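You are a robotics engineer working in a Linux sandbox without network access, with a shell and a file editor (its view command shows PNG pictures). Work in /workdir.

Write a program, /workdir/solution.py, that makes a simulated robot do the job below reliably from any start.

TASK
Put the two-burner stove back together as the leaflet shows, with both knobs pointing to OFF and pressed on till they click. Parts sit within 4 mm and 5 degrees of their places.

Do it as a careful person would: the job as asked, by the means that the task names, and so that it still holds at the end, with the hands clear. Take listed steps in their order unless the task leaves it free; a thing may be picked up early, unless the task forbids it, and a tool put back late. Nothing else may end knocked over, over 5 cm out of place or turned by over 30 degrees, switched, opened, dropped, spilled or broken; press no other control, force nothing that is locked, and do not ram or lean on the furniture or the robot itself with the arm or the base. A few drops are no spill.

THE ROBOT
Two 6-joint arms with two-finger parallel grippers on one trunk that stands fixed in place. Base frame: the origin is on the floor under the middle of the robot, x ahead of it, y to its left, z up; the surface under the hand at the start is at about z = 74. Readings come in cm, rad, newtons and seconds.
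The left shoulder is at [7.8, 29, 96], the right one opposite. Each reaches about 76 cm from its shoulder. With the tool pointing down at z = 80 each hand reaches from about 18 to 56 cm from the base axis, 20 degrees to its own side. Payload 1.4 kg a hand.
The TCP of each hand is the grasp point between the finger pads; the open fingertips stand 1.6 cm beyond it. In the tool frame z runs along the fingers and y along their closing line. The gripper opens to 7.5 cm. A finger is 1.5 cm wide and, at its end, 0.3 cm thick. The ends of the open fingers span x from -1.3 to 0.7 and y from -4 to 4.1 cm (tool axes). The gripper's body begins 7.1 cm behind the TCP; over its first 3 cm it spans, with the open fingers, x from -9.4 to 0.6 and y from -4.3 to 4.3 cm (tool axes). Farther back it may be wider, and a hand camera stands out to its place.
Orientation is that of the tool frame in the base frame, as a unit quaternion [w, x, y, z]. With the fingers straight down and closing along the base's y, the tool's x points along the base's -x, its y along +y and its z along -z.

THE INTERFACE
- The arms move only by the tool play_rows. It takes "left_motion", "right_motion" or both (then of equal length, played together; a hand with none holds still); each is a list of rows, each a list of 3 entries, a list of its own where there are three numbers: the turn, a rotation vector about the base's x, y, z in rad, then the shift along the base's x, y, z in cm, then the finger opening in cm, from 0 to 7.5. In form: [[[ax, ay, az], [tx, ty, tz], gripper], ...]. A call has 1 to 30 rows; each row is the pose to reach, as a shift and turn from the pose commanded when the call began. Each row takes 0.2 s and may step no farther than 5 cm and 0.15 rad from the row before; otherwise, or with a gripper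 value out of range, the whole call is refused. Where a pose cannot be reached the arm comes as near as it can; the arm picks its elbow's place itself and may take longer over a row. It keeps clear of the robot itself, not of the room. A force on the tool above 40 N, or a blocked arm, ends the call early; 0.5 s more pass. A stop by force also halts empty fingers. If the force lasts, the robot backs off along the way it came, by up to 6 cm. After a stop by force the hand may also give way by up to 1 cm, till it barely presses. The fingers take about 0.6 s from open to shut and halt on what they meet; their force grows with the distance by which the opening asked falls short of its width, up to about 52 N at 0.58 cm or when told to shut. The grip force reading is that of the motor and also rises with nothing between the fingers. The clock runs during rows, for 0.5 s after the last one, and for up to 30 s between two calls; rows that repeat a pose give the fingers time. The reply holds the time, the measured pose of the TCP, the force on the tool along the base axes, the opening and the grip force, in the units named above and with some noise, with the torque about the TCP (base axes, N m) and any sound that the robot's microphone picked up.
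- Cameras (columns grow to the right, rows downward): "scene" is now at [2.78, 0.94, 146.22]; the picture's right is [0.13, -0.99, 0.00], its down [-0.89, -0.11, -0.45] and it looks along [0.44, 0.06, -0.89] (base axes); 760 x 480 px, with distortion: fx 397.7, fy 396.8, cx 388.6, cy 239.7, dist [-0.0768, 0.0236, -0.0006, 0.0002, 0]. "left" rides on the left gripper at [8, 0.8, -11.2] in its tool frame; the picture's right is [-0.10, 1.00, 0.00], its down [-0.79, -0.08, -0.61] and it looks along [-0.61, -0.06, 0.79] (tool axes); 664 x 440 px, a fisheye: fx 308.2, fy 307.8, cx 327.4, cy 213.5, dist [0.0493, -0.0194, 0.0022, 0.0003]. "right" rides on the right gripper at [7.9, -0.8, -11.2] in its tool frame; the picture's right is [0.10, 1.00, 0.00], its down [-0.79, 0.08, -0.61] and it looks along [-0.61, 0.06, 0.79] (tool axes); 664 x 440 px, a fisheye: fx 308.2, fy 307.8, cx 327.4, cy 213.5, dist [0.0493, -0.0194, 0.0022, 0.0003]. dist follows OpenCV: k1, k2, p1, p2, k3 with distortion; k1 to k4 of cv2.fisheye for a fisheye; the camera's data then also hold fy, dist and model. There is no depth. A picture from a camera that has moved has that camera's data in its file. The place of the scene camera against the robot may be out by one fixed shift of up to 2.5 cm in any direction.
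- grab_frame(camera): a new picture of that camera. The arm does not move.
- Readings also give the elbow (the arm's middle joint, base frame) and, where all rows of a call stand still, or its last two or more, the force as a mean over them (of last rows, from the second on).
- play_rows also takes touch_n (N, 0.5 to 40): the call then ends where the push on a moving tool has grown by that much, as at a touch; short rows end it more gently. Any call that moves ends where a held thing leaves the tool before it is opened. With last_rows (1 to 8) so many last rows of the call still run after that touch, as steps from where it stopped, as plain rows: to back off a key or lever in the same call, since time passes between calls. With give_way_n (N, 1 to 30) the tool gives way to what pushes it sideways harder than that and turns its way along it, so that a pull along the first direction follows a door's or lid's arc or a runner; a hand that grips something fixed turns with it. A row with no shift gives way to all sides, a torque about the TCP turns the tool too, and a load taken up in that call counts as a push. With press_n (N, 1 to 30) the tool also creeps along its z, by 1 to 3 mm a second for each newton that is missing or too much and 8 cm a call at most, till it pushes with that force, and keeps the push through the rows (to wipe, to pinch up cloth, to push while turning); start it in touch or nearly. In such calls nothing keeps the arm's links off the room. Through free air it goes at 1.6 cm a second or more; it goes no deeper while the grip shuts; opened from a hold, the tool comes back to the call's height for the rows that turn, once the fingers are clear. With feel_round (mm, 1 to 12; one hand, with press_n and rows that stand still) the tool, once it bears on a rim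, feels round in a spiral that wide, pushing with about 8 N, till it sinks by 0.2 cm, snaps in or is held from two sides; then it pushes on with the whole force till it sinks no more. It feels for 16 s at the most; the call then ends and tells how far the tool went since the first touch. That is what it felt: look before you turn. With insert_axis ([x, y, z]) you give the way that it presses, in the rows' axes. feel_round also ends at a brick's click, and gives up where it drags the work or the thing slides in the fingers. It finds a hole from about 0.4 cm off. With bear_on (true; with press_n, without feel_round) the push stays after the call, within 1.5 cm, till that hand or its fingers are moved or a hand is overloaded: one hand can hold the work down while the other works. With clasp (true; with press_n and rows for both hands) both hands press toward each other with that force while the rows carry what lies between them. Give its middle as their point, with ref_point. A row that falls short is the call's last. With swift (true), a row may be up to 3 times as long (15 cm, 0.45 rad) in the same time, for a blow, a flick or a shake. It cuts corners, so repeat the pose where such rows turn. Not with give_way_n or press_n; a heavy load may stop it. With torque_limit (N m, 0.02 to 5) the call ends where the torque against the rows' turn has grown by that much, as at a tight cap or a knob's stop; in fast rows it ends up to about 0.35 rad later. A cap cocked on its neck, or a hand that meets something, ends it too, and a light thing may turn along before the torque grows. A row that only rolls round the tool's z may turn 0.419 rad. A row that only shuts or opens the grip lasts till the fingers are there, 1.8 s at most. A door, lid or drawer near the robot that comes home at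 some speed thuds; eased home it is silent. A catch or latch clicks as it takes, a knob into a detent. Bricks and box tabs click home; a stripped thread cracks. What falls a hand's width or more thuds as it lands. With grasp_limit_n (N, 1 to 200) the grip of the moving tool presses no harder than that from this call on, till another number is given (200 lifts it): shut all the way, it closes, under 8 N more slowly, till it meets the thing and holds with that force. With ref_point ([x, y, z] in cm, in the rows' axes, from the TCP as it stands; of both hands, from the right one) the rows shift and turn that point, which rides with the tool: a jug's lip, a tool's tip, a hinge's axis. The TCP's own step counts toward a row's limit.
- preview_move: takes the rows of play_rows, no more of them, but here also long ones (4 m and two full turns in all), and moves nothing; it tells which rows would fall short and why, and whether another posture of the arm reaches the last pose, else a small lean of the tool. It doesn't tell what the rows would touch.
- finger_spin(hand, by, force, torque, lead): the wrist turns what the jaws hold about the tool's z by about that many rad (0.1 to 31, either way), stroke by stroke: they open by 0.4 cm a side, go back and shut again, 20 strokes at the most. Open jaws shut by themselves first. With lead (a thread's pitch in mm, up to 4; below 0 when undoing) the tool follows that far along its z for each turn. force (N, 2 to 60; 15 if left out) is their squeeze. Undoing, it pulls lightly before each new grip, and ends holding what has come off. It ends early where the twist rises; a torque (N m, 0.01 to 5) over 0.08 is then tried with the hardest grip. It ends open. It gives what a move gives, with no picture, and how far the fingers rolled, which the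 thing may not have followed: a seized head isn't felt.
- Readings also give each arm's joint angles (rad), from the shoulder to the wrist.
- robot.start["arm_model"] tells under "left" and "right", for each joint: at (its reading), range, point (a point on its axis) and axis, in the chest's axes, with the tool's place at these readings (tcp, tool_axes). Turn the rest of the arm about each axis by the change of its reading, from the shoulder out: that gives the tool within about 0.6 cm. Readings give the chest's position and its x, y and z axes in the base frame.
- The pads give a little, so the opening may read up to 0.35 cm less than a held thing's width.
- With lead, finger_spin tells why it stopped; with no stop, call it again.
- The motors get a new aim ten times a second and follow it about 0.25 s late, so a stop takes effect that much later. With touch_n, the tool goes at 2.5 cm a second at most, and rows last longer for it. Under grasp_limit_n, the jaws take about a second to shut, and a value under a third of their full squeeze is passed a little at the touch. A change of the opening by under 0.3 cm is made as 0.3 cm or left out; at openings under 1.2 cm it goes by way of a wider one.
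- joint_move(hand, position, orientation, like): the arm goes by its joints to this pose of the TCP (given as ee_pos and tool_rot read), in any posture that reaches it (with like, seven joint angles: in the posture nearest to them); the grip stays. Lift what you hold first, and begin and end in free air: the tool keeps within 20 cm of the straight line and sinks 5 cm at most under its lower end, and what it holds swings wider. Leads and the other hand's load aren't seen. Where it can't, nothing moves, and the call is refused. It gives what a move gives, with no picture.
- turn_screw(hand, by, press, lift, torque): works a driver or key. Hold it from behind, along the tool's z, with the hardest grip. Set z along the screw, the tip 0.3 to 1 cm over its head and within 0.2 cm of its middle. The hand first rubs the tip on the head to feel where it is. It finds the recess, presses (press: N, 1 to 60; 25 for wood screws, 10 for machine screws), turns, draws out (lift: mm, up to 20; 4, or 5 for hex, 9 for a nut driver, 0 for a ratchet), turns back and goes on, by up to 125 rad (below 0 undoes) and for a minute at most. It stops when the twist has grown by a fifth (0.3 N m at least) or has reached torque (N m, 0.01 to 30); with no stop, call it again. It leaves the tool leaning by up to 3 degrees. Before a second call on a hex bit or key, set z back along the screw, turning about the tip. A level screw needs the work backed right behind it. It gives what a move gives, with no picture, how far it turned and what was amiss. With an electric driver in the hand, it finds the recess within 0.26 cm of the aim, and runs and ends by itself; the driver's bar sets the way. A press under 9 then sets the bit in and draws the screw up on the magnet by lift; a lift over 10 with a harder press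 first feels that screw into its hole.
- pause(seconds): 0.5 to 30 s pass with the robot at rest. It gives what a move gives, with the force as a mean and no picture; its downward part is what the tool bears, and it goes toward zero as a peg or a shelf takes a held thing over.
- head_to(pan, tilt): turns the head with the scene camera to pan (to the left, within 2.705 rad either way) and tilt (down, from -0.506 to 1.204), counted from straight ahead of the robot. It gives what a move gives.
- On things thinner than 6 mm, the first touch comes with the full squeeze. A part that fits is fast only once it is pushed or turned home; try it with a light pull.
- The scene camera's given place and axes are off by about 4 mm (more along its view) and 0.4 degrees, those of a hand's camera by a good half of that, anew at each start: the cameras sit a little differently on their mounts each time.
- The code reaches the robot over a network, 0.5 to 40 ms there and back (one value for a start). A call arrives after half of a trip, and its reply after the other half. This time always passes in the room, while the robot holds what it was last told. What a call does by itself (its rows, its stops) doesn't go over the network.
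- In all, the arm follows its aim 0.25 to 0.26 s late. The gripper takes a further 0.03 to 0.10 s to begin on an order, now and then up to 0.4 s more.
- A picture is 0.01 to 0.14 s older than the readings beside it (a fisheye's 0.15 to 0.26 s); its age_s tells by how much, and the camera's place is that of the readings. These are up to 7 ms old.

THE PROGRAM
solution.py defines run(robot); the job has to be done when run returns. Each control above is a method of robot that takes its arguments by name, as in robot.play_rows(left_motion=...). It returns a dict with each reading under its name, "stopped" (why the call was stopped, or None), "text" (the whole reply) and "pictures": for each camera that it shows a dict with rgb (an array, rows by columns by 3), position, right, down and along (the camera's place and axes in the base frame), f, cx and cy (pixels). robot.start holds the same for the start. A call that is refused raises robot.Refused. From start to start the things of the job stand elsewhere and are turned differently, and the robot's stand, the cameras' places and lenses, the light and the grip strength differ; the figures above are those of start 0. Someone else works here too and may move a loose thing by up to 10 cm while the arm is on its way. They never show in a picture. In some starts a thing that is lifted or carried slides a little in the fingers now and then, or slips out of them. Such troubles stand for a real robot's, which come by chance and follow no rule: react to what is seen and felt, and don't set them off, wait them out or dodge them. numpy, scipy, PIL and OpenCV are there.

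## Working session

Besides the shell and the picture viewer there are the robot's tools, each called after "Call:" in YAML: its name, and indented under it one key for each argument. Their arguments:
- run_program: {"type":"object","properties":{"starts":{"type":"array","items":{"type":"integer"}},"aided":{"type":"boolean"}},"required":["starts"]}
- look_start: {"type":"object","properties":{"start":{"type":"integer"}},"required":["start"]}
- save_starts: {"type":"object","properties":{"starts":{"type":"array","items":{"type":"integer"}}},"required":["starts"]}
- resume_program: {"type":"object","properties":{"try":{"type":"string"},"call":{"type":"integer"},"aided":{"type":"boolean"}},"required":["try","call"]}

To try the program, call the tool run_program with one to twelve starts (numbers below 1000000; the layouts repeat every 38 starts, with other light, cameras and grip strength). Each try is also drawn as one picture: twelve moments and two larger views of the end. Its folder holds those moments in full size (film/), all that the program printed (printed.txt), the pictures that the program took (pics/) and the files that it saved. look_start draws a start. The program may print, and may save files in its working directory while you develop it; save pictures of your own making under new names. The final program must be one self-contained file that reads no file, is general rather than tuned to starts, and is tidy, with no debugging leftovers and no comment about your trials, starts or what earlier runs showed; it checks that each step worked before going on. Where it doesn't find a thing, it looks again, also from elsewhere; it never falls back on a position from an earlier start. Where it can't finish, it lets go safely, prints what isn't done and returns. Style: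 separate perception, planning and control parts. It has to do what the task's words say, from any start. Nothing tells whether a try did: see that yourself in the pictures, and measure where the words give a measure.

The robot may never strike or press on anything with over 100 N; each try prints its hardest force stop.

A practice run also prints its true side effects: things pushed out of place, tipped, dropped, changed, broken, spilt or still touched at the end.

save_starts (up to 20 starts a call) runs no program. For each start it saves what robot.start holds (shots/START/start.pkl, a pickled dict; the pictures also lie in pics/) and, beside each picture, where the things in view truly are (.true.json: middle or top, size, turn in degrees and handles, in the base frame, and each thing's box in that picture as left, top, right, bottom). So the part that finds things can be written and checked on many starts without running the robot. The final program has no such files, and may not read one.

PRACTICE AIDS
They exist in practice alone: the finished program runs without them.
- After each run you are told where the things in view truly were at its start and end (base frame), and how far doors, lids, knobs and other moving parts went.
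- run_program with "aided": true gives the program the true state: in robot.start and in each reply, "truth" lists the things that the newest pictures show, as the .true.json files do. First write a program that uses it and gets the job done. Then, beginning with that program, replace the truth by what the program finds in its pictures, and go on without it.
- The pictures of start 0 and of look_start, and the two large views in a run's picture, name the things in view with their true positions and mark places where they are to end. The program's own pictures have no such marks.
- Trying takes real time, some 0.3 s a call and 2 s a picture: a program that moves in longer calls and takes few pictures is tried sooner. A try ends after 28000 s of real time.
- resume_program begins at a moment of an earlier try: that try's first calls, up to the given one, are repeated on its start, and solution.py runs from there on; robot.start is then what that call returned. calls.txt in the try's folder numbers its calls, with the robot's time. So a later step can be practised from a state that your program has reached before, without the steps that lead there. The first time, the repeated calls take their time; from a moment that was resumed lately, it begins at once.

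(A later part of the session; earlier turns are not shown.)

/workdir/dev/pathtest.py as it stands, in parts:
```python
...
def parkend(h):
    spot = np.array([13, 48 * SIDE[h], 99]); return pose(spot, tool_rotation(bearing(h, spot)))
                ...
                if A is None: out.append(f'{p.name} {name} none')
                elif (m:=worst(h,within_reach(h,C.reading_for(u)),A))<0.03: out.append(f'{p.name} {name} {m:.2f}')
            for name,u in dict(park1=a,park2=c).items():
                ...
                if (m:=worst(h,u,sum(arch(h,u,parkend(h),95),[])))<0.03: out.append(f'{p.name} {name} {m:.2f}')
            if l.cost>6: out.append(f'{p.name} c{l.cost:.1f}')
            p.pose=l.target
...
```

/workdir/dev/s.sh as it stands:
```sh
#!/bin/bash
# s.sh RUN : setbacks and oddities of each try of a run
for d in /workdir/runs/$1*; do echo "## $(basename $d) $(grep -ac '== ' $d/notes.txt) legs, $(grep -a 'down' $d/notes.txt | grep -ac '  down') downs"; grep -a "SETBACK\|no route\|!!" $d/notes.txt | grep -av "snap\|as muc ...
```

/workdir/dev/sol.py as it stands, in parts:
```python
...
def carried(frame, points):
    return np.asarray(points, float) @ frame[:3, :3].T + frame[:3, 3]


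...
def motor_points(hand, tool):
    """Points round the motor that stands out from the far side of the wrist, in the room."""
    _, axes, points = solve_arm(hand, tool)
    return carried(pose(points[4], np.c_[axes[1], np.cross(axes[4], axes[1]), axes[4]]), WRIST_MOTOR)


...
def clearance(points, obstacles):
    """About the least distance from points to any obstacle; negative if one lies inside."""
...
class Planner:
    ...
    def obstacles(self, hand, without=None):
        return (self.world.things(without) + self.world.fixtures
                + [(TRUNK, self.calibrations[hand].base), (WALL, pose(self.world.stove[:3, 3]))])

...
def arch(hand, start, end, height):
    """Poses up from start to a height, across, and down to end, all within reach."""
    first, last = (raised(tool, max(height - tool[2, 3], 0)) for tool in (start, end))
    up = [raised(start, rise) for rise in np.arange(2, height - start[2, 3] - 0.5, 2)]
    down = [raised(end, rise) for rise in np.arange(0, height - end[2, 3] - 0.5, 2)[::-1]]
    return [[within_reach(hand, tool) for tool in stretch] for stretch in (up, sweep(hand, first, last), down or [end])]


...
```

View /tmp/a.png

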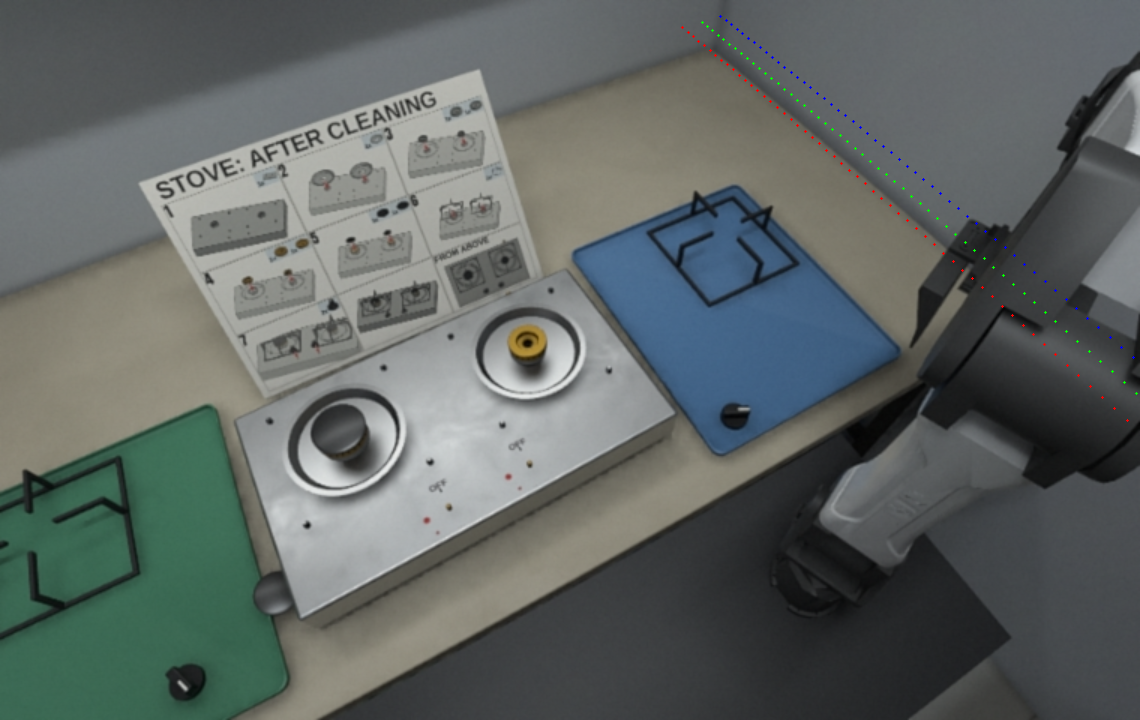

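```bash
cd /workdir/dev; python - <<'E'
s=open('pathtest.py').read()
s=s.replace('''            if l.cost>6''','''                room=min(clearance(np.vstack([carried(t,pts),motor_points(h,t)]),P.obstacles(h,p)) for t in sum(arch(h,u,parkend(h),95),[])[1:])
                if room<1: out.append(f'{p.name} {name} room {room:.1f}')
            if l.cost>6''')
s=s.replace('''                elif (m:=''','''                elif (room:=min(clearance(np.vstack([carried(t,pts),motor_points(h,t)]),P.obstacles(h,p)) for t in map(C.true_pose,A)))<1: out.append(f'{p.name} {name} room {room:.1f}')
                elif (m:=''')
open('pathtest.py','w').write(s)
E
(python pathtest.py 0 2 4 6 8 10 12 14 16 18 20 22 24 > /tmp/pt0.txt 2>&1 &) ; python pathtest.py 1 3 5 7 9 11 13 15 17 19 21 23 25 > /tmp/pt1.txt; sleep 70; cat /tmp/pt0.txt /tmp/pt1.txt | sort -n
```

```text
0 13s total 17.8 
1 25s total 24.3 
2 53s total 30.9 
3 55s total 18.5 
4 24s total 28.5 
5 36s total 22.6 
6 53s total 26.8 
7 42s total 20.0 right drip pan go room 0.8 | right drip pan park1 room 0.8
8 55s total 36.3 large burner cup c6.8
9 13s total 20.5 
10 19s total 17.7 
11 29s total 22.6 
12 16s total 25.8 
13 11s total 22.1 
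14 46s total 26.4 right drip pan go room 0.8 | right drip pan park1 room 0.8
15 57s total 32.9 large burner cup c9.8
16 70s total 49.5 large burner cup c9.7 | small flame ring c14.6
17 16s total 27.2 
18 17s total 23.9 left knob carry room 0.8 | left knob c6.6
19 15s total 20.7 
20 34s total 19.8 
21 42s total 27.7 
22 20s total 25.7 
23 17s total 23.3 
24 20s total 23.5 small burner cup c6.8
25 47s total 28.7 large burner cup go room 1.0 | large burner cup carry room 1.0
```

Call:
run_program:
  starts: [45,51,76,78,79,86,87,90,91,94,98,101]
  aided: true

```text
start 45: the program ran to its end; ended at 821 s after 343 calls; force stops 0; side effects: none; picture: runs/024_start45/film.png
truly, at the start (base frame, cm): two-burner stove middle [41.1, 11.6, 77.7], turned -89.0 degrees; drip pan middle [37.2, 63.7, 75.0], turned 10.0 degrees; large burner cup middle [59.6, -23.1, 75.4], turned 0.0 degrees; large flame ring middle [52.4, 44.1, 75.2], turned -90.0 degrees; large burner cap middle [43.2, -20.1, 75.0], turned -90.0 degrees; pan support middle [57.0, 59.8, 77.0], turned -90.0 degrees; drip pan middle [38.2, -36.0, 75.0], turned -90.0 degrees; small burner cup middle [60.9, 40.5, 75.4], turned -15.0 degrees; small flame ring middle [51.7, -18.6, 75.2], turned 134.0 degrees; small burner cap middle [42.5, 46.8, 75.0], turned -156.0 degrees; pan support middle [57.0, -35.8, 77.0], turned -90.0 degrees; stove knob middle [31.8, 46.2, 75.5], turned -136.0 degrees; stove knob middle [34.0, -23.1, 75.5], turned -103.0 degrees; blue stove tray middle [48.0, -30.5, 74.6], turned -90.0 degrees; green stove tray middle [48.0, 54.5, 74.6], turned -90.0 degrees
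truly, at the end (base frame, cm): two-burner stove middle [41.1, 11.6, 77.7], turned -89.0 degrees; drip pan middle [43.3, 23.8, 80.8], turned -48.0 degrees; large burner cup middle [43.2, 23.6, 81.5], turned 31.0 degrees; large flame ring middle [52.4, 44.1, 75.2], turned -90.0 degrees; large burner cap middle [43.2, -20.1, 75.0], turned -90.0 degrees; pan support middle [57.0, 59.8, 77.0], turned -90.0 degrees; drip pan middle [43.7, -0.2, 80.8], turned -15.0 degrees; small burner cup middle [56.1, 36.2, 75.0], turned 52.0 degrees; small flame ring middle [51.7, -18.6, 75.2], turned 134.0 degrees; small burner cap middle [42.5, 46.8, 75.0], turned -156.0 degrees; pan support middle [57.0, -35.8, 77.0], turned -90.0 degrees; stove knob middle [31.8, 46.2, 75.5], turned -136.0 degrees; stove knob middle [34.0, -23.1, 75.5], turned -103.0 degrees; green stove tray middle [48.0, 54.5, 74.6], turned -90.0 degrees
Stopped: the small burner cup can't be brought to its place. Not in place: small burner cup, large flame ring, small flame ring, large burner cap, small burner cap, left pan support, right pan support, left knob, right knob

start 51: the program ran to its end; ended at 685 s after 406 calls; force stops 0; side effects: none; picture: runs/024_start51/film.png
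truly, at the start (base frame, cm): two-burner stove middle [43.6, 1.9, 77.7], turned -91.0 degrees; drip pan middle [30.3, 49.5, 75.0], turned -123.0 degrees; large burner cup middle [48.1, -30.9, 75.4], turned -2.0 degrees; large flame ring middle [46.6, 32.2, 75.2], turned 82.0 degrees; large burner cap middle [37.9, -30.6, 75.0], turned -91.0 degrees; pan support middle [51.6, 50.0, 77.0], turned -90.0 degrees; drip pan middle [32.5, -46.4, 75.0], turned -91.0 degrees; small burner cup middle [58.2, 30.2, 75.4], turned 104.0 degrees; small flame ring middle [67.9, -31.7, 74.8], turned -130.0 degrees; small burner cap middle [37.8, 34.4, 75.0], turned -90.0 degrees; pan support middle [51.3, -46.6, 77.0], turned -91.0 degrees; stove knob middle [28.6, 34.4, 75.5], turned -55.0 degrees; stove knob middle [28.7, -30.4, 75.5], turned -161.0 degrees; green stove tray middle [42.6, 44.7, 74.6], turned -90.0 degrees; blue stove tray middle [42.4, -41.1, 74.6], turned -91.0 degrees; roti cloth middle [45.6, 73.1, 75.3], its own corners [[38.0, 73.6, 74.1], [45.6, 77.8, 74.1], [58.2, 78.2, 74.1], [46.9, 68.1, 74.1]], 30% lying open
truly, at the end (base frame, cm): two-burner stove middle [43.6, 1.9, 77.7], turned -91.0 degrees; drip pan middle [45.9, 14.0, 80.8], turned 161.0 degrees; large burner cup middle [45.9, 13.8, 81.5], turned 44.0 degrees; large flame ring middle [45.9, 13.8, 82.7], turned -23.0 degrees; large burner cap middle [46.0, 13.9, 83.6], turned -61.0 degrees; pan support middle [46.0, 13.8, 82.8], turned -91.0 degrees; drip pan middle [45.7, -10.2, 80.8], turned -17.0 degrees; small burner cup middle [45.7, -10.2, 81.5], turned 74.0 degrees; small flame ring middle [45.8, -10.2, 82.7], turned -100.0 degrees; small burner cap middle [45.9, -10.2, 83.6],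 turned -135.0 degrees; pan support middle [45.7, -10.2, 82.8], turned -91.0 degrees; stove knob middle [32.4, 7.0, 81.5], turned -91.0 degrees; stove knob middle [32.3, -3.0, 81.5], turned -91.0 degrees; blue stove tray middle [42.4, -41.1, 74.6], turned -91.0 degrees; green stove tray middle [42.6, 44.7, 74.6], turned -90.0 degrees

start 76: the program ran to its end; ended at 710 s after 411 calls; force stops 0; side effects: none; picture: runs/024_start76/film.png
truly, at the start (base frame, cm): two-burner stove middle [38.4, 7.1, 77.7], turned -93.0 degrees; drip pan middle [30.8, 56.3, 75.0], turned -177.0 degrees; large burner cup middle [58.2, -26.7, 75.4], turned 15.0 degrees; large flame ring middle [47.2, 38.1, 75.2], turned 119.0 degrees; large burner cap middle [37.6, -24.6, 75.0], turned -91.0 degrees; pan support middle [51.7, 55.8, 77.0], turned -90.0 degrees; drip pan middle [32.3, -40.4, 75.0], turned -91.0 degrees; small burner cup middle [58.1, 41.2, 75.4], turned -5.0 degrees; small flame ring middle [46.8, -24.8, 75.2], turned -91.0 degrees; small burner cap middle [38.0, 40.0, 75.0], turned -90.0 degrees; pan support middle [51.1, -40.6, 77.0], turned -91.0 degrees; stove knob middle [28.8, 40.0, 75.5], turned -55.0 degrees; stove knob middle [26.7, -28.7, 75.5], turned 8.0 degrees; blue stove tray middle [42.2, -35.1, 74.6], turned -91.0 degrees; stove leaflet middle [69.8, 11.0, 87.3], turned -85.0 degrees; green stove tray middle [42.8, 50.4, 74.6], turned -90.0 degrees
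truly, at the end (base frame, cm): two-burner stove middle [38.4, 7.1, 77.7], turned -93.0 degrees; drip pan middle [41.4, 19.1, 80.8], turned 121.0 degrees; large burner cup middle [41.4, 19.1, 81.5], turned 71.0 degrees; large flame ring middle [41.4, 19.1, 82.7], turned 26.0 degrees; large burner cap middle [41.4, 19.1, 83.6], turned -65.0 degrees; pan support middle [41.4, 18.9, 82.8], turned -93.0 degrees; drip pan middle [40.1, -5.0, 80.8], turned -34.0 degrees; small burner cup middle [40.1, -5.1, 81.5], turned -68.0 degrees; small flame ring middle [40.1, -5.1, 82.7], turned -64.0 degrees; small burner cap middle [40.2, -5.1, 83.6], turned -153.0 degrees; pan support middle [40.1, -5.0, 82.8], turned -93.0 degrees; stove knob middle [27.5, 12.7, 81.5], turned -93.0 degrees; stove knob middle [27.0, 2.7, 81.5], turned -93.0 degrees; green stove tray middle [42.8, 50.4, 74.6], turned -90.0 degrees; blue stove tray middle [42.3, -35.0, 74.6], turned -91.0 degrees

start 78: the program ran to its end; ended at 935 s after 513 calls; force stops 0; side effects: none; picture: runs/024_start78/film.png
truly, at the start (base frame, cm): two-burner stove middle [49.8, 2.1, 77.7], turned -87.0 degrees; drip pan middle [43.2, 50.0, 75.0], turned -90.0 degrees; large burner cup middle [66.1, -28.5, 75.4], turned 6.0 degrees; large flame ring middle [56.2, 35.5, 75.2], turned 65.0 degrees; large burner cap middle [48.2, -30.1, 75.0], turned -90.0 degrees; pan support middle [62.0, 49.8, 77.0], turned -90.0 degrees; drip pan middle [41.7, -49.8, 75.1], turned 94.0 degrees; small burner cup middle [66.3, 36.0, 75.4], turned 81.0 degrees; small flame ring middle [57.4, -30.1, 75.2], turned -90.0 degrees; small burner cap middle [45.4, 32.9, 75.0], turned 25.0 degrees; pan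 support middle [62.0, -45.8, 77.0], turned -90.0 degrees; stove knob middle [38.1, 31.0, 75.5], turned 131.0 degrees; stove knob middle [37.5, -33.7, 75.5], turned 110.0 degrees; green stove tray middle [53.0, 44.5, 74.6], turned -90.0 degrees; blue stove tray middle [53.0, -40.5, 74.6], turned -90.0 degrees
truly, at the end (base frame, cm): two-burner stove middle [49.8, 2.1, 77.7], turned -87.0 degrees; drip pan middle [51.5, 14.2, 80.8], turned -116.0 degrees; large burner cup middle [51.5, 14.3, 81.5], turned 52.0 degrees; large flame ring middle [51.6, 14.3, 82.7], turned 38.0 degrees; large burner cap middle [51.6, 14.4, 83.6], turned -54.0 degrees; pan support middle [51.4, 14.1, 82.8], turned -87.0 degrees; drip pan middle [52.8, -9.9, 80.8], turned 143.0 degrees; small burner cup middle [52.9, -9.8, 81.5], turned 26.0 degrees; small flame ring middle [53.0, -9.8, 82.7], turned -56.0 degrees; small burner cap middle [53.0, -9.9, 83.6], turned 29.0 degrees; pan support middle [52.8, -9.8, 82.8], turned -86.0 degrees; stove knob middle [38.3, 6.4, 81.5], turned -86.0 degrees; stove knob middle [38.9, -3.5, 81.5], turned -87.0 degrees

start 79: the program ran to its end; ended at 838 s after 473 calls; force stops 0; side effects: none; picture: runs/024_start79/film.png
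truly, at the start (base frame, cm): two-burner stove middle [42.8, -7.8, 77.7], turned -88.0 degrees; drip pan middle [32.4, 42.4, 75.0], turned 76.0 degrees; large burner cup middle [57.5, -39.2, 75.4], turned -40.0 degrees; large flame ring middle [49.2, 22.4, 75.3], turned 72.0 degrees; large burner cap middle [37.6, -41.7, 75.0], turned 151.0 degrees; pan support middle [52.1, 40.6, 77.0], turned -90.0 degrees; drip pan middle [32.1, -55.9, 75.0], turned -168.0 degrees; small burner cup middle [59.3, 25.2, 75.4], turned -120.0 degrees; small flame ring middle [47.4, -40.1, 75.2], turned -90.0 degrees; small burner cap middle [35.6, 22.1, 75.0], turned 3.0 degrees; pan support middle [52.0, -55.8, 77.0], turned -90.0 degrees; stove knob middle [29.2, 29.2, 75.5], turned 116.0 degrees; stove knob middle [27.3, -39.8, 75.5], turned 153.0 degrees; green stove tray middle [43.1, 35.3, 74.6], turned -90.0 degrees; roti cloth middle [45.6, 63.1, 75.3], its own corners [[38.0, 63.6, 74.1], [45.6, 67.8, 74.1], [58.2, 68.2, 74.1], [46.9, 58.1, 74.1]], 30% lying open; blue stove tray middle [43.0, -50.5, 74.6], turned -90.0 degrees
truly, at the end (base frame, cm): two-burner stove middle [42.8, -7.8, 77.7], turned -88.0 degrees; drip pan middle [44.7, 4.3, 80.8], turned 3.0 degrees; large burner cup middle [44.7, 4.3, 81.5], turned 37.0 degrees; large flame ring middle [44.7, 4.3, 82.7], turned 134.0 degrees; large burner cap middle [44.7, 4.3, 83.6], turned -148.0 degrees; pan support middle [44.8, 4.3, 82.8], turned -88.0 degrees; drip pan middle [45.5, -19.9, 80.8], turned -106.0 degrees; small burner cup middle [45.5, -19.7, 81.5], turned 168.0 degrees; small flame ring middle [45.5, -19.7, 82.7], turned -73.0 degrees; small burner cap middle [45.6, -19.7, 83.6], turned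 21.0 degrees; pan support middle [45.5, -19.8, 82.8], turned -88.0 degrees; stove knob middle [31.4, -3.2, 81.5], turned -89.0 degrees; stove knob middle [31.7, -13.2, 81.5], turned -88.0 degrees; blue stove tray middle [43.0, -50.5, 74.6], turned -90.0 degrees; green stove tray middle [43.1, 35.3, 74.6], turned -90.0 degrees; roti cloth middle [45.6, 63.1, 75.3], its own corners [[38.0, 63.6, 74.1], [45.6, 67.8, 74.1], [58.2, 68.2, 74.1], [46.9, 58.1, 74.1]], 30% lying open

start 86: the program ran to its end; ended at 726 s after 417 calls; force stops 0; side effects: none; picture: runs/024_start86/film.png
truly, at the start (base frame, cm): two-burner stove middle [38.4, 13.4, 77.7], turned -90.0 degrees; drip pan middle [26.0, 62.3, 75.0], turned -89.0 degrees; large burner cup middle [49.0, -22.1, 75.4], turned 43.0 degrees; large flame ring middle [43.6, 46.6, 75.2], turned -91.0 degrees; large burner cap middle [36.9, -20.4, 75.0], turned 93.0 degrees; pan support middle [45.1, 61.7, 77.0], turned -88.0 degrees; drip pan middle [29.3, -38.4, 75.0], turned 3.0 degrees; small burner cup middle [50.3, 46.2, 75.4], turned -88.0 degrees; small flame ring middle [59.1, -19.2, 75.1], turned -166.0 degrees; small burner cap middle [34.9, 48.0, 75.0], turned 4.0 degrees; pan support middle [46.7, -36.2, 77.0], turned -91.0 degrees; stove knob middle [22.7, 45.0, 75.5], turned -53.0 degrees; stove knob middle [29.9, -24.5, 75.5], turned -81.0 degrees; stove leaflet middle [64.5, 12.0, 87.3], turned -90.0 degrees; blue stove tray middle [37.8, -30.7, 74.6], turned -91.0 degrees; green stove tray middle [36.3, 56.0, 74.6], turned -88.0 degrees
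truly, at the end (base frame, cm): two-burner stove middle [38.4, 13.4, 77.7], turned -90.0 degrees; drip pan middle [40.7, 25.5, 80.8], turned -164.0 degrees; large burner cup middle [40.5, 25.4, 81.5], turned 93.0 degrees; large flame ring middle [40.5, 25.3, 82.7], turned -136.0 degrees; large burner cap middle [40.5, 25.3, 83.6], turned 138.0 degrees; pan support middle [40.7, 25.4, 82.8], turned -90.0 degrees; drip pan middle [40.7, 1.3, 80.8], turned 145.0 degrees; small burner cup middle [40.8, 1.3, 81.5], turned -146.0 degrees; small flame ring middle [40.8, 1.4, 82.7], turned -136.0 degrees; small burner cap middle [40.8, 1.4, 83.6], turned -71.0 degrees; pan support middle [40.9, 1.3, 82.8], turned -90.0 degrees; stove knob middle [27.2, 18.3, 81.5], turned -89.0 degrees; stove knob middle [27.2, 8.3, 81.5], turned -90.0 degrees; green stove tray middle [36.3, 56.0, 74.6], turned -88.0 degrees; blue stove tray middle [37.8, -30.7, 74.6], turned -91.0 degrees

start 87: the program ran to its end; ended at 767 s after 440 calls; force stops 0; side effects: none; picture: runs/024_start87/film.png
truly, at the start (base frame, cm): two-burner stove middle [45.0, 6.1, 77.7], turned -91.0 degrees; drip pan middle [38.3, 56.5, 75.0], turned -90.0 degrees; large burner cup middle [68.9, -21.9, 75.1], turned -15.0 degrees; large flame ring middle [52.6, 40.7, 75.2], turned -90.0 degrees; large burner cap middle [43.2, -25.1, 75.0], turned -90.0 degrees; pan support middle [57.1, 56.4, 77.0], turned -90.0 degrees; drip pan middle [36.5, -44.5, 75.0], turned 156.0 degrees; small burner cup middle [62.1, 43.1, 75.4], turned -18.0 degrees; small flame ring middle [54.3, -22.5, 75.2], turned -162.0 degrees; small burner cap middle [41.5, 42.6, 75.0], turned -66.0 degrees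; pan support middle [57.0, -40.8, 77.0], turned -90.0 degrees; stove knob middle [34.2, 40.6, 75.5], turned -55.0 degrees; stove knob middle [35.5, -28.8, 75.5], turned 16.0 degrees; blue stove tray middle [48.0, -35.5, 74.6], turned -90.0 degrees
truly, at the end (base frame, cm): two-burner stove middle [45.0, 6.1, 77.7], turned -91.0 degrees; drip pan middle [47.6, 17.9, 80.8], turned -131.0 degrees; large burner cup middle [47.5, 18.0, 81.5], turned 42.0 degrees; large flame ring middle [47.4, 17.9, 82.7], turned -136.0 degrees; large burner cap middle [47.5, 17.9, 83.6], turned 42.0 degrees; pan support middle [47.5, 18.0, 82.8], turned -91.0 degrees; drip pan middle [47.0, -6.0, 80.8], turned -131.0 degrees; small burner cup middle [47.1, -6.0, 81.5], turned -63.0 degrees; small flame ring middle [47.1, -6.0, 82.7], turned 136.0 degrees; small burner cap middle [47.1, -6.1, 83.6], turned -127.0 degrees; pan support middle [47.0, -6.1, 82.8], turned -91.0 degrees; stove knob middle [33.9, 11.3, 81.5], turned -91.0 degrees; stove knob middle [33.7, 1.3, 81.5], turned -92.0 degrees; green stove tray middle [48.1, 51.1, 74.6], turned -90.0 degrees

start 90: the program ran to its end; ended at 908 s after 513 calls; force stops 0; side effects: none; picture: runs/024_start90/film.png
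truly, at the start (base frame, cm): two-burner stove middle [44.5, 7.0, 77.7], turned -90.0 degrees; drip pan middle [39.3, 57.3, 75.0], turned -94.0 degrees; large burner cup middle [57.6, -21.7, 75.4], turned -99.0 degrees; large flame ring middle [53.3, 41.5, 75.2], turned 106.0 degrees; large burner cap middle [42.8, -28.6, 75.0], turned 72.0 degrees; pan support middle [58.1, 55.9, 77.0], turned -94.0 degrees; drip pan middle [38.1, -41.9, 75.0], turned -89.0 degrees; small burner cup middle [64.2, 40.8, 75.4], turned 78.0 degrees; small flame ring middle [71.6, -19.2, 74.8], turned -121.0 degrees; small burner cap middle [42.0, 43.7, 75.0], turned -70.0 degrees; pan support middle [56.9, -41.3, 77.0], turned -89.0 degrees; stove knob middle [34.9, 46.6, 75.5], turned 113.0 degrees; stove knob middle [33.6, -26.1, 75.5], turned -159.0 degrees; green stove tray middle [48.8, 51.2, 74.6], turned -94.0 degrees; blue stove tray middle [47.8, -36.2, 74.6], turned -89.0 degrees
truly, at the end (base frame, cm): two-burner stove middle [44.5, 7.0, 77.7], turned -90.0 degrees; drip pan middle [46.8, 19.0, 80.8], turned -137.0 degrees; large burner cup middle [46.8, 19.0, 81.5], turned 7.0 degrees; large flame ring middle [46.7, 19.0, 82.7], turned 76.0 degrees; large burner cap middle [46.8, 18.9, 83.6], turned 147.0 degrees; pan support middle [46.8, 19.1, 82.8], turned -90.0 degrees; drip pan middle [46.7, -4.9, 80.8], turned -43.0 degrees; small burner cup middle [46.9, -5.0, 81.5], turned 18.0 degrees; small flame ring middle [47.0, -5.0, 82.7], turned -106.0 degrees; small burner cap middle [47.0, -5.0, 83.6], turned -129.0 degrees; pan support middle [46.8, -5.1, 82.8], turned -90.0 degrees; stove knob middle [33.3, 12.0, 81.5], turned -90.0 degrees; stove knob middle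 [33.3, 2.0, 81.5], turned -91.0 degrees; green stove tray middle [48.8, 51.2, 74.6], turned -94.0 degrees; blue stove tray middle [47.8, -36.2, 74.6], turned -89.0 degrees

start 91: the program ran to its end; ended at 946 s after 515 calls; force stops 0; side effects: none; picture: runs/024_start91/film.png
truly, at the start (base frame, cm): two-burner stove middle [50.2, -8.4, 77.7], turned -87.0 degrees; drip pan middle [43.2, 40.0, 75.0], turned -90.0 degrees; large burner cup middle [77.8, -43.9, 75.0], turned 128.0 degrees; large flame ring middle [57.4, 24.1, 75.2], turned -90.0 degrees; large burner cap middle [49.4, -40.1, 75.0], turned 165.0 degrees; pan support middle [62.0, 39.8, 77.0], turned -90.0 degrees; drip pan middle [42.6, -59.1, 75.0], turned 113.0 degrees; small burner cup middle [66.6, 24.1, 75.4], turned -90.0 degrees; small flame ring middle [57.4, -40.1, 75.2], turned -90.0 degrees; small burner cap middle [47.3, 20.9, 75.1], turned 132.0 degrees; pan support middle [62.0, -55.8, 77.0], turned -90.0 degrees; stove knob middle [39.0, 24.1, 75.5], turned -55.0 degrees; stove knob middle [39.0, -40.1, 75.5], turned -160.0 degrees; blue stove tray middle [53.0, -50.5, 74.6], turned -90.0 degrees
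truly, at the end (base frame, cm): two-burner stove middle [50.2, -8.4, 77.7], turned -87.0 degrees; drip pan middle [51.7, 3.6, 80.8], turned -132.0 degrees; large burner cup middle [51.8, 3.7, 81.5], turned 117.0 degrees; large flame ring middle [51.8, 3.7, 82.7], turned -87.0 degrees; large burner cap middle [51.8, 3.7, 83.6], turned -177.0 degrees; pan support middle [51.9, 3.6, 82.8], turned -87.0 degrees; drip pan middle [53.1, -20.3, 80.8], turned 176.0 degrees; small burner cup middle [53.3, -20.2, 81.5], turned -155.0 degrees; small flame ring middle [53.3, -20.2, 82.7], turned -57.0 degrees; small burner cap middle [53.3, -20.2, 83.6], turned -27.0 degrees; pan support middle [53.2, -20.3, 82.8], turned -87.0 degrees; stove knob middle [38.7, -4.1, 81.5], turned -86.0 degrees; stove knob middle [39.3, -14.1, 81.5], turned -87.0 degrees

start 94: the program ran to its end; ended at 1164 s after 552 calls; force stops 0; side effects: none; picture: runs/024_start94/film.png
truly, at the start (base frame, cm): two-burner stove middle [43.1, -2.8, 77.7], turned -90.0 degrees; drip pan middle [36.1, 48.3, 75.0], turned -95.0 degrees; large flame ring middle [49.0, 31.3, 75.2], turned -95.0 degrees; large burner cap middle [37.7, -33.4, 75.0], turned -19.0 degrees; pan support middle [54.8, 46.6, 77.0], turned -95.0 degrees; drip pan middle [30.0, -49.5, 75.0], turned 24.0 degrees; small burner cup middle [58.2, 30.6, 75.4], turned -95.0 degrees; small flame ring middle [46.8, -35.4, 75.2], turned -91.0 degrees; small burner cap middle [40.9, 29.7, 75.0], turned 42.0 degrees; pan support middle [51.3, -51.1, 77.0], turned -91.0 degrees; stove knob middle [28.9, 34.5, 75.5], turned 46.0 degrees; stove knob middle [28.4, -35.2, 75.5], turned -161.0 degrees; green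 stove tray middle [45.4, 42.0, 74.6], turned -95.0 degrees; roti cloth middle [45.6, 68.1, 75.3], its own corners [[38.0, 68.6, 74.1], [45.6, 72.8, 74.1], [58.2, 73.2, 74.1], [46.9, 63.1, 74.1]], 30% lying open; blue stove tray middle [42.3, -45.7, 74.6], turned -91.0 degrees
truly, at the end (base frame, cm): two-burner stove middle [43.1, -2.8, 77.7], turned -90.0 degrees; drip pan middle [45.3, 9.3, 80.8], turned -139.0 degrees; large burner cup middle [45.4, 9.2, 81.5], turned 99.0 degrees; large flame ring middle [45.5, 9.2, 82.7], turned -101.0 degrees; large burner cap middle [45.5, 9.2, 83.6], turned -65.0 degrees; pan support middle [45.3, 9.2, 82.8], turned -90.0 degrees; drip pan middle [45.3, -14.9, 80.8], turned 98.0 degrees; small burner cup middle [45.4, -14.9, 81.5], turned -140.0 degrees; small flame ring middle [45.5, -15.0, 82.7], turned -61.0 degrees; small burner cap middle [45.5, -15.1, 83.6], turned -51.0 degrees; pan support middle [45.4, -14.9, 82.8], turned -90.0 degrees; stove knob middle [31.9, 2.2, 81.5], turned -90.0 degrees; stove knob middle [31.9, -7.8, 81.5], turned -90.0 degrees; blue stove tray middle [42.3, -45.7, 74.6], turned -91.0 degrees; green stove tray middle [45.4, 42.0, 74.6], turned -95.0 degrees

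start 98: the program ran to its end; ended at 896 s after 500 calls; force stops 0; side effects: none; picture: runs/024_start98/film.png
truly, at the start (base frame, cm): two-burner stove middle [46.8, 2.1, 77.7], turned -90.0 degrees; drip pan middle [37.0, 51.0, 75.0], turned -138.0 degrees; large burner cup middle [74.8, -27.2, 75.0], turned 141.0 degrees; large flame ring middle [52.9, 36.7, 75.2], turned 86.0 degrees; large burner cap middle [41.2, -30.1, 75.0], turned -88.0 degrees; pan support middle [57.0, 49.8, 77.0], turned -90.0 degrees; drip pan middle [36.8, -46.2, 75.0], turned -88.0 degrees; small burner cup middle [64.4, 30.3, 75.4], turned 170.0 degrees; small flame ring middle [52.6, -31.2, 75.2], turned 144.0 degrees; small burner cap middle [43.2, 34.1, 75.0], turned -90.0 degrees; pan support middle [55.6, -45.2, 77.0], turned -88.0 degrees; stove knob middle [31.9, 34.2, 75.5], turned -24.0 degrees; stove knob middle [32.8, -35.0, 75.5], turned 39.0 degrees; green stove tray middle [48.0, 44.5, 74.6], turned -90.0 degrees; blue stove tray middle [46.4, -40.3, 74.6], turned -88.0 degrees; roti cloth middle [50.6, 73.1, 75.3], its own corners [[43.0, 73.6, 74.1], [50.6, 77.8, 74.1], [63.2, 78.2, 74.1], [51.9, 68.1, 74.1]], 30% lying open
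truly, at the end (base frame, cm): two-burner stove middle [46.8, 2.1, 77.7], turned -90.0 degrees; drip pan middle [49.1, 14.2, 80.8], turned 176.0 degrees; large burner cup middle [49.1, 14.1, 81.5], turned -174.0 degrees; large flame ring middle [49.2, 14.2, 82.7], turned 11.0 degrees; large burner cap middle [49.2, 14.3, 83.6], turned -101.0 degrees; pan support middle [49.0, 14.2, 82.8], turned -90.0 degrees; drip pan middle [49.1, -9.9, 80.8], turned -24.0 degrees; small burner cup middle [49.1, -10.0, 81.5], turned 124.0 degrees; small flame ring middle [49.2, -9.9, 82.7], turned 159.0 degrees; small burner cap middle [49.3, -10.0, 83.6], turned -135.0 degrees; pan support middle [49.0, -9.8, 82.8], turned 90.0 degrees; stove knob middle [35.6, 7.1, 81.5], turned -90.0 degrees; stove knob middle [35.6, -2.9, 81.5], turned -90.0 degrees; blue stove tray middle [46.4, -40.3, 74.6], turned -88.0 degrees; green stove tray middle [48.0, 44.5, 74.6], turned -90.0 degrees

start 101: the program ran to its end; ended at 928 s after 530 calls; force stops 0; side effects: none; picture: runs/024_start101/film.png
truly, at the start (base frame, cm): two-burner stove middle [40.5, -7.5, 77.7], turned -90.0 degrees; drip pan middle [31.8, 40.7, 75.0], turned 113.0 degrees; large burner cup middle [73.4, -35.3, 75.0], turned 39.0 degrees; large flame ring middle [47.9, 26.3, 75.2], turned 94.0 degrees; large burner cap middle [35.3, -44.1, 75.0], turned 148.0 degrees; pan support middle [52.1, 39.9, 77.0], turned -3.0 degrees; drip pan middle [34.6, -58.5, 75.0], turned 176.0 degrees; small burner cup middle [58.6, 21.1, 75.4], turned -34.0 degrees; small flame ring middle [54.0, -42.4, 75.2], turned 89.0 degrees; small burner cap middle [37.6, 22.7, 75.0], turned -117.0 degrees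; pan support middle [52.0, -55.8, 77.0], turned -90.0 degrees; stove knob middle [29.2, 23.0, 75.5], turned -68.0 degrees; stove knob middle [26.4, -43.9, 75.5], turned -41.0 degrees; green stove tray middle [43.9, 33.9, 74.6], turned -90.0 degrees; roti cloth middle [45.6, 63.1, 75.3], its own corners [[38.0, 63.6, 74.1], [45.6, 67.8, 74.1], [58.2, 68.2, 74.1], [46.9, 58.1, 74.1]], 30% lying open; blue stove tray middle [43.0, -50.5, 74.6], turned -90.0 degrees
truly, at the end (base frame, cm): two-burner stove middle [40.5, -7.5, 77.7], turned -90.0 degrees; drip pan middle [42.9, 4.6, 80.8], turned 67.0 degrees; large burner cup middle [42.9, 4.6, 81.5], turned 83.0 degrees; large flame ring middle [43.0, 4.6, 82.7], turned 49.0 degrees; large burner cap middle [43.0, 4.5, 83.6], turned -137.0 degrees; pan support middle [42.9, 4.5, 82.8], turned 0.0 degrees; drip pan middle [42.9, -19.3, 80.8], turned -123.0 degrees; small burner cup middle [42.8, -19.5, 81.5], turned -50.0 degrees; small flame ring middle [42.9, -19.5, 82.7], turned 90.0 degrees; small burner cap middle [42.9, -19.5, 83.6], turned -132.0 degrees; pan support middle [42.8, -19.4, 82.8], turned -90.0 degrees; stove knob middle [29.3, -2.4, 81.5], turned -90.0 degrees; stove knob middle [29.3, -12.4, 81.5], turned -90.0 degrees; blue stove tray middle [43.2, -50.4, 74.6], turned -90.0 degrees; green stove tray middle [43.9, 33.9, 74.6], turned -90.0 degrees; roti cloth middle [45.6, 63.1, 75.3], its own corners [[38.0, 63.6, 74.1], [45.6, 67.8, 74.1], [58.2, 68.2, 74.1], [46.9, 58.1, 74.1]], 30% lying open
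```

```bash
cd /workdir/dev && ./s.sh 024 130 12; wc -l src/*.py; ls /workdir /workdir/tries 2>/dev/null | head -80
```

```text
## 024_start101 16 legs, 18 downs
## 024_start45 8 legs, 10 downs
[230,55] SETBACK it doesn't go down 4.50
[271,61]    !! play_rows stopped in row 13 (left hand): the held thing left the tool []
[271,61] SETBACK stopped in row 13 (left hand): the held thing left the tool; the commanded pose  0.00
[321,76] no route for small burner cup [41.34 23.32 82.1 ]
[324,77] no route for small burner cup [41.55 23.86 82.02]
[327,78] no route for small burner cup [41.44 24.04 82.13]
[330,79] no route for small burner cup [41.58 24.05 82.05]
[333,80] no route for small burner cup [41.6  24.04 82.05]
[336,81] no route for small burner cup [41.59 24.   82.04]
[339,82] no route for small burner cup [41.55 24.   82.07]
[342,83] no route for small burner cup [41.52 24.01 82.09]
## 024_start51 14 legs, 12 downs
## 024_start76 12 legs, 12 downs
## 024_start78 15 legs, 16 downs
## 024_start79 15 legs, 12 downs
## 024_start86 14 legs, 12 downs
## 024_start87 14 legs, 12 downs
## 024_start90 16 legs, 12 downs
## 024_start91 16 legs, 12 downs
[411,92]    !! play_rows stopped in row 4 (right hand): the held thing left the tool []
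[411,92] SETBACK stopped in row 4 (right hand): the held thing left the tool; the commanded pose  0.00
## 024_start94 23 legs, 12 downs
[174,41]    !! play_rows stopped in row 9 (left hand): the held thing left the tool []
[174,41] SETBACK stopped in row 9 (left hand): the held thing left the tool; the commanded pose i 0.00
[186,44] SETBACK it isn't where it was 7.45
[203,48] SETBACK it isn't where it was 2.25
[212,50] SETBACK it isn't where it was 7.45
[364,89] SETBACK it isn't where it was 6.65
## 024_start98 16 legs, 12 downs
[256,62]    !! play_rows stopped in row 5 (right hand): the held thing left the tool []
[256,62] SETBACK stopped in row 5 (right hand): the held thing left the tool; the commanded pose  0.00
[373,90]    !! play_rows stopped in row 6 (right hand): the held thing left the tool []
[373,90] SETBACK stopped in row 6 (right hand): the held thing left the tool; the commanded pose  0.00
   77 src/0_head.py
  301 src/1_shapes.py
  483 src/2_perception.py
  125 src/3_arm.py
  320 src/4_plan.py
  133 src/5_control.py
  369 src/6_task.py
 1808 total
/workdir:
dev
pics
runs
shots
solution.py
start0
```

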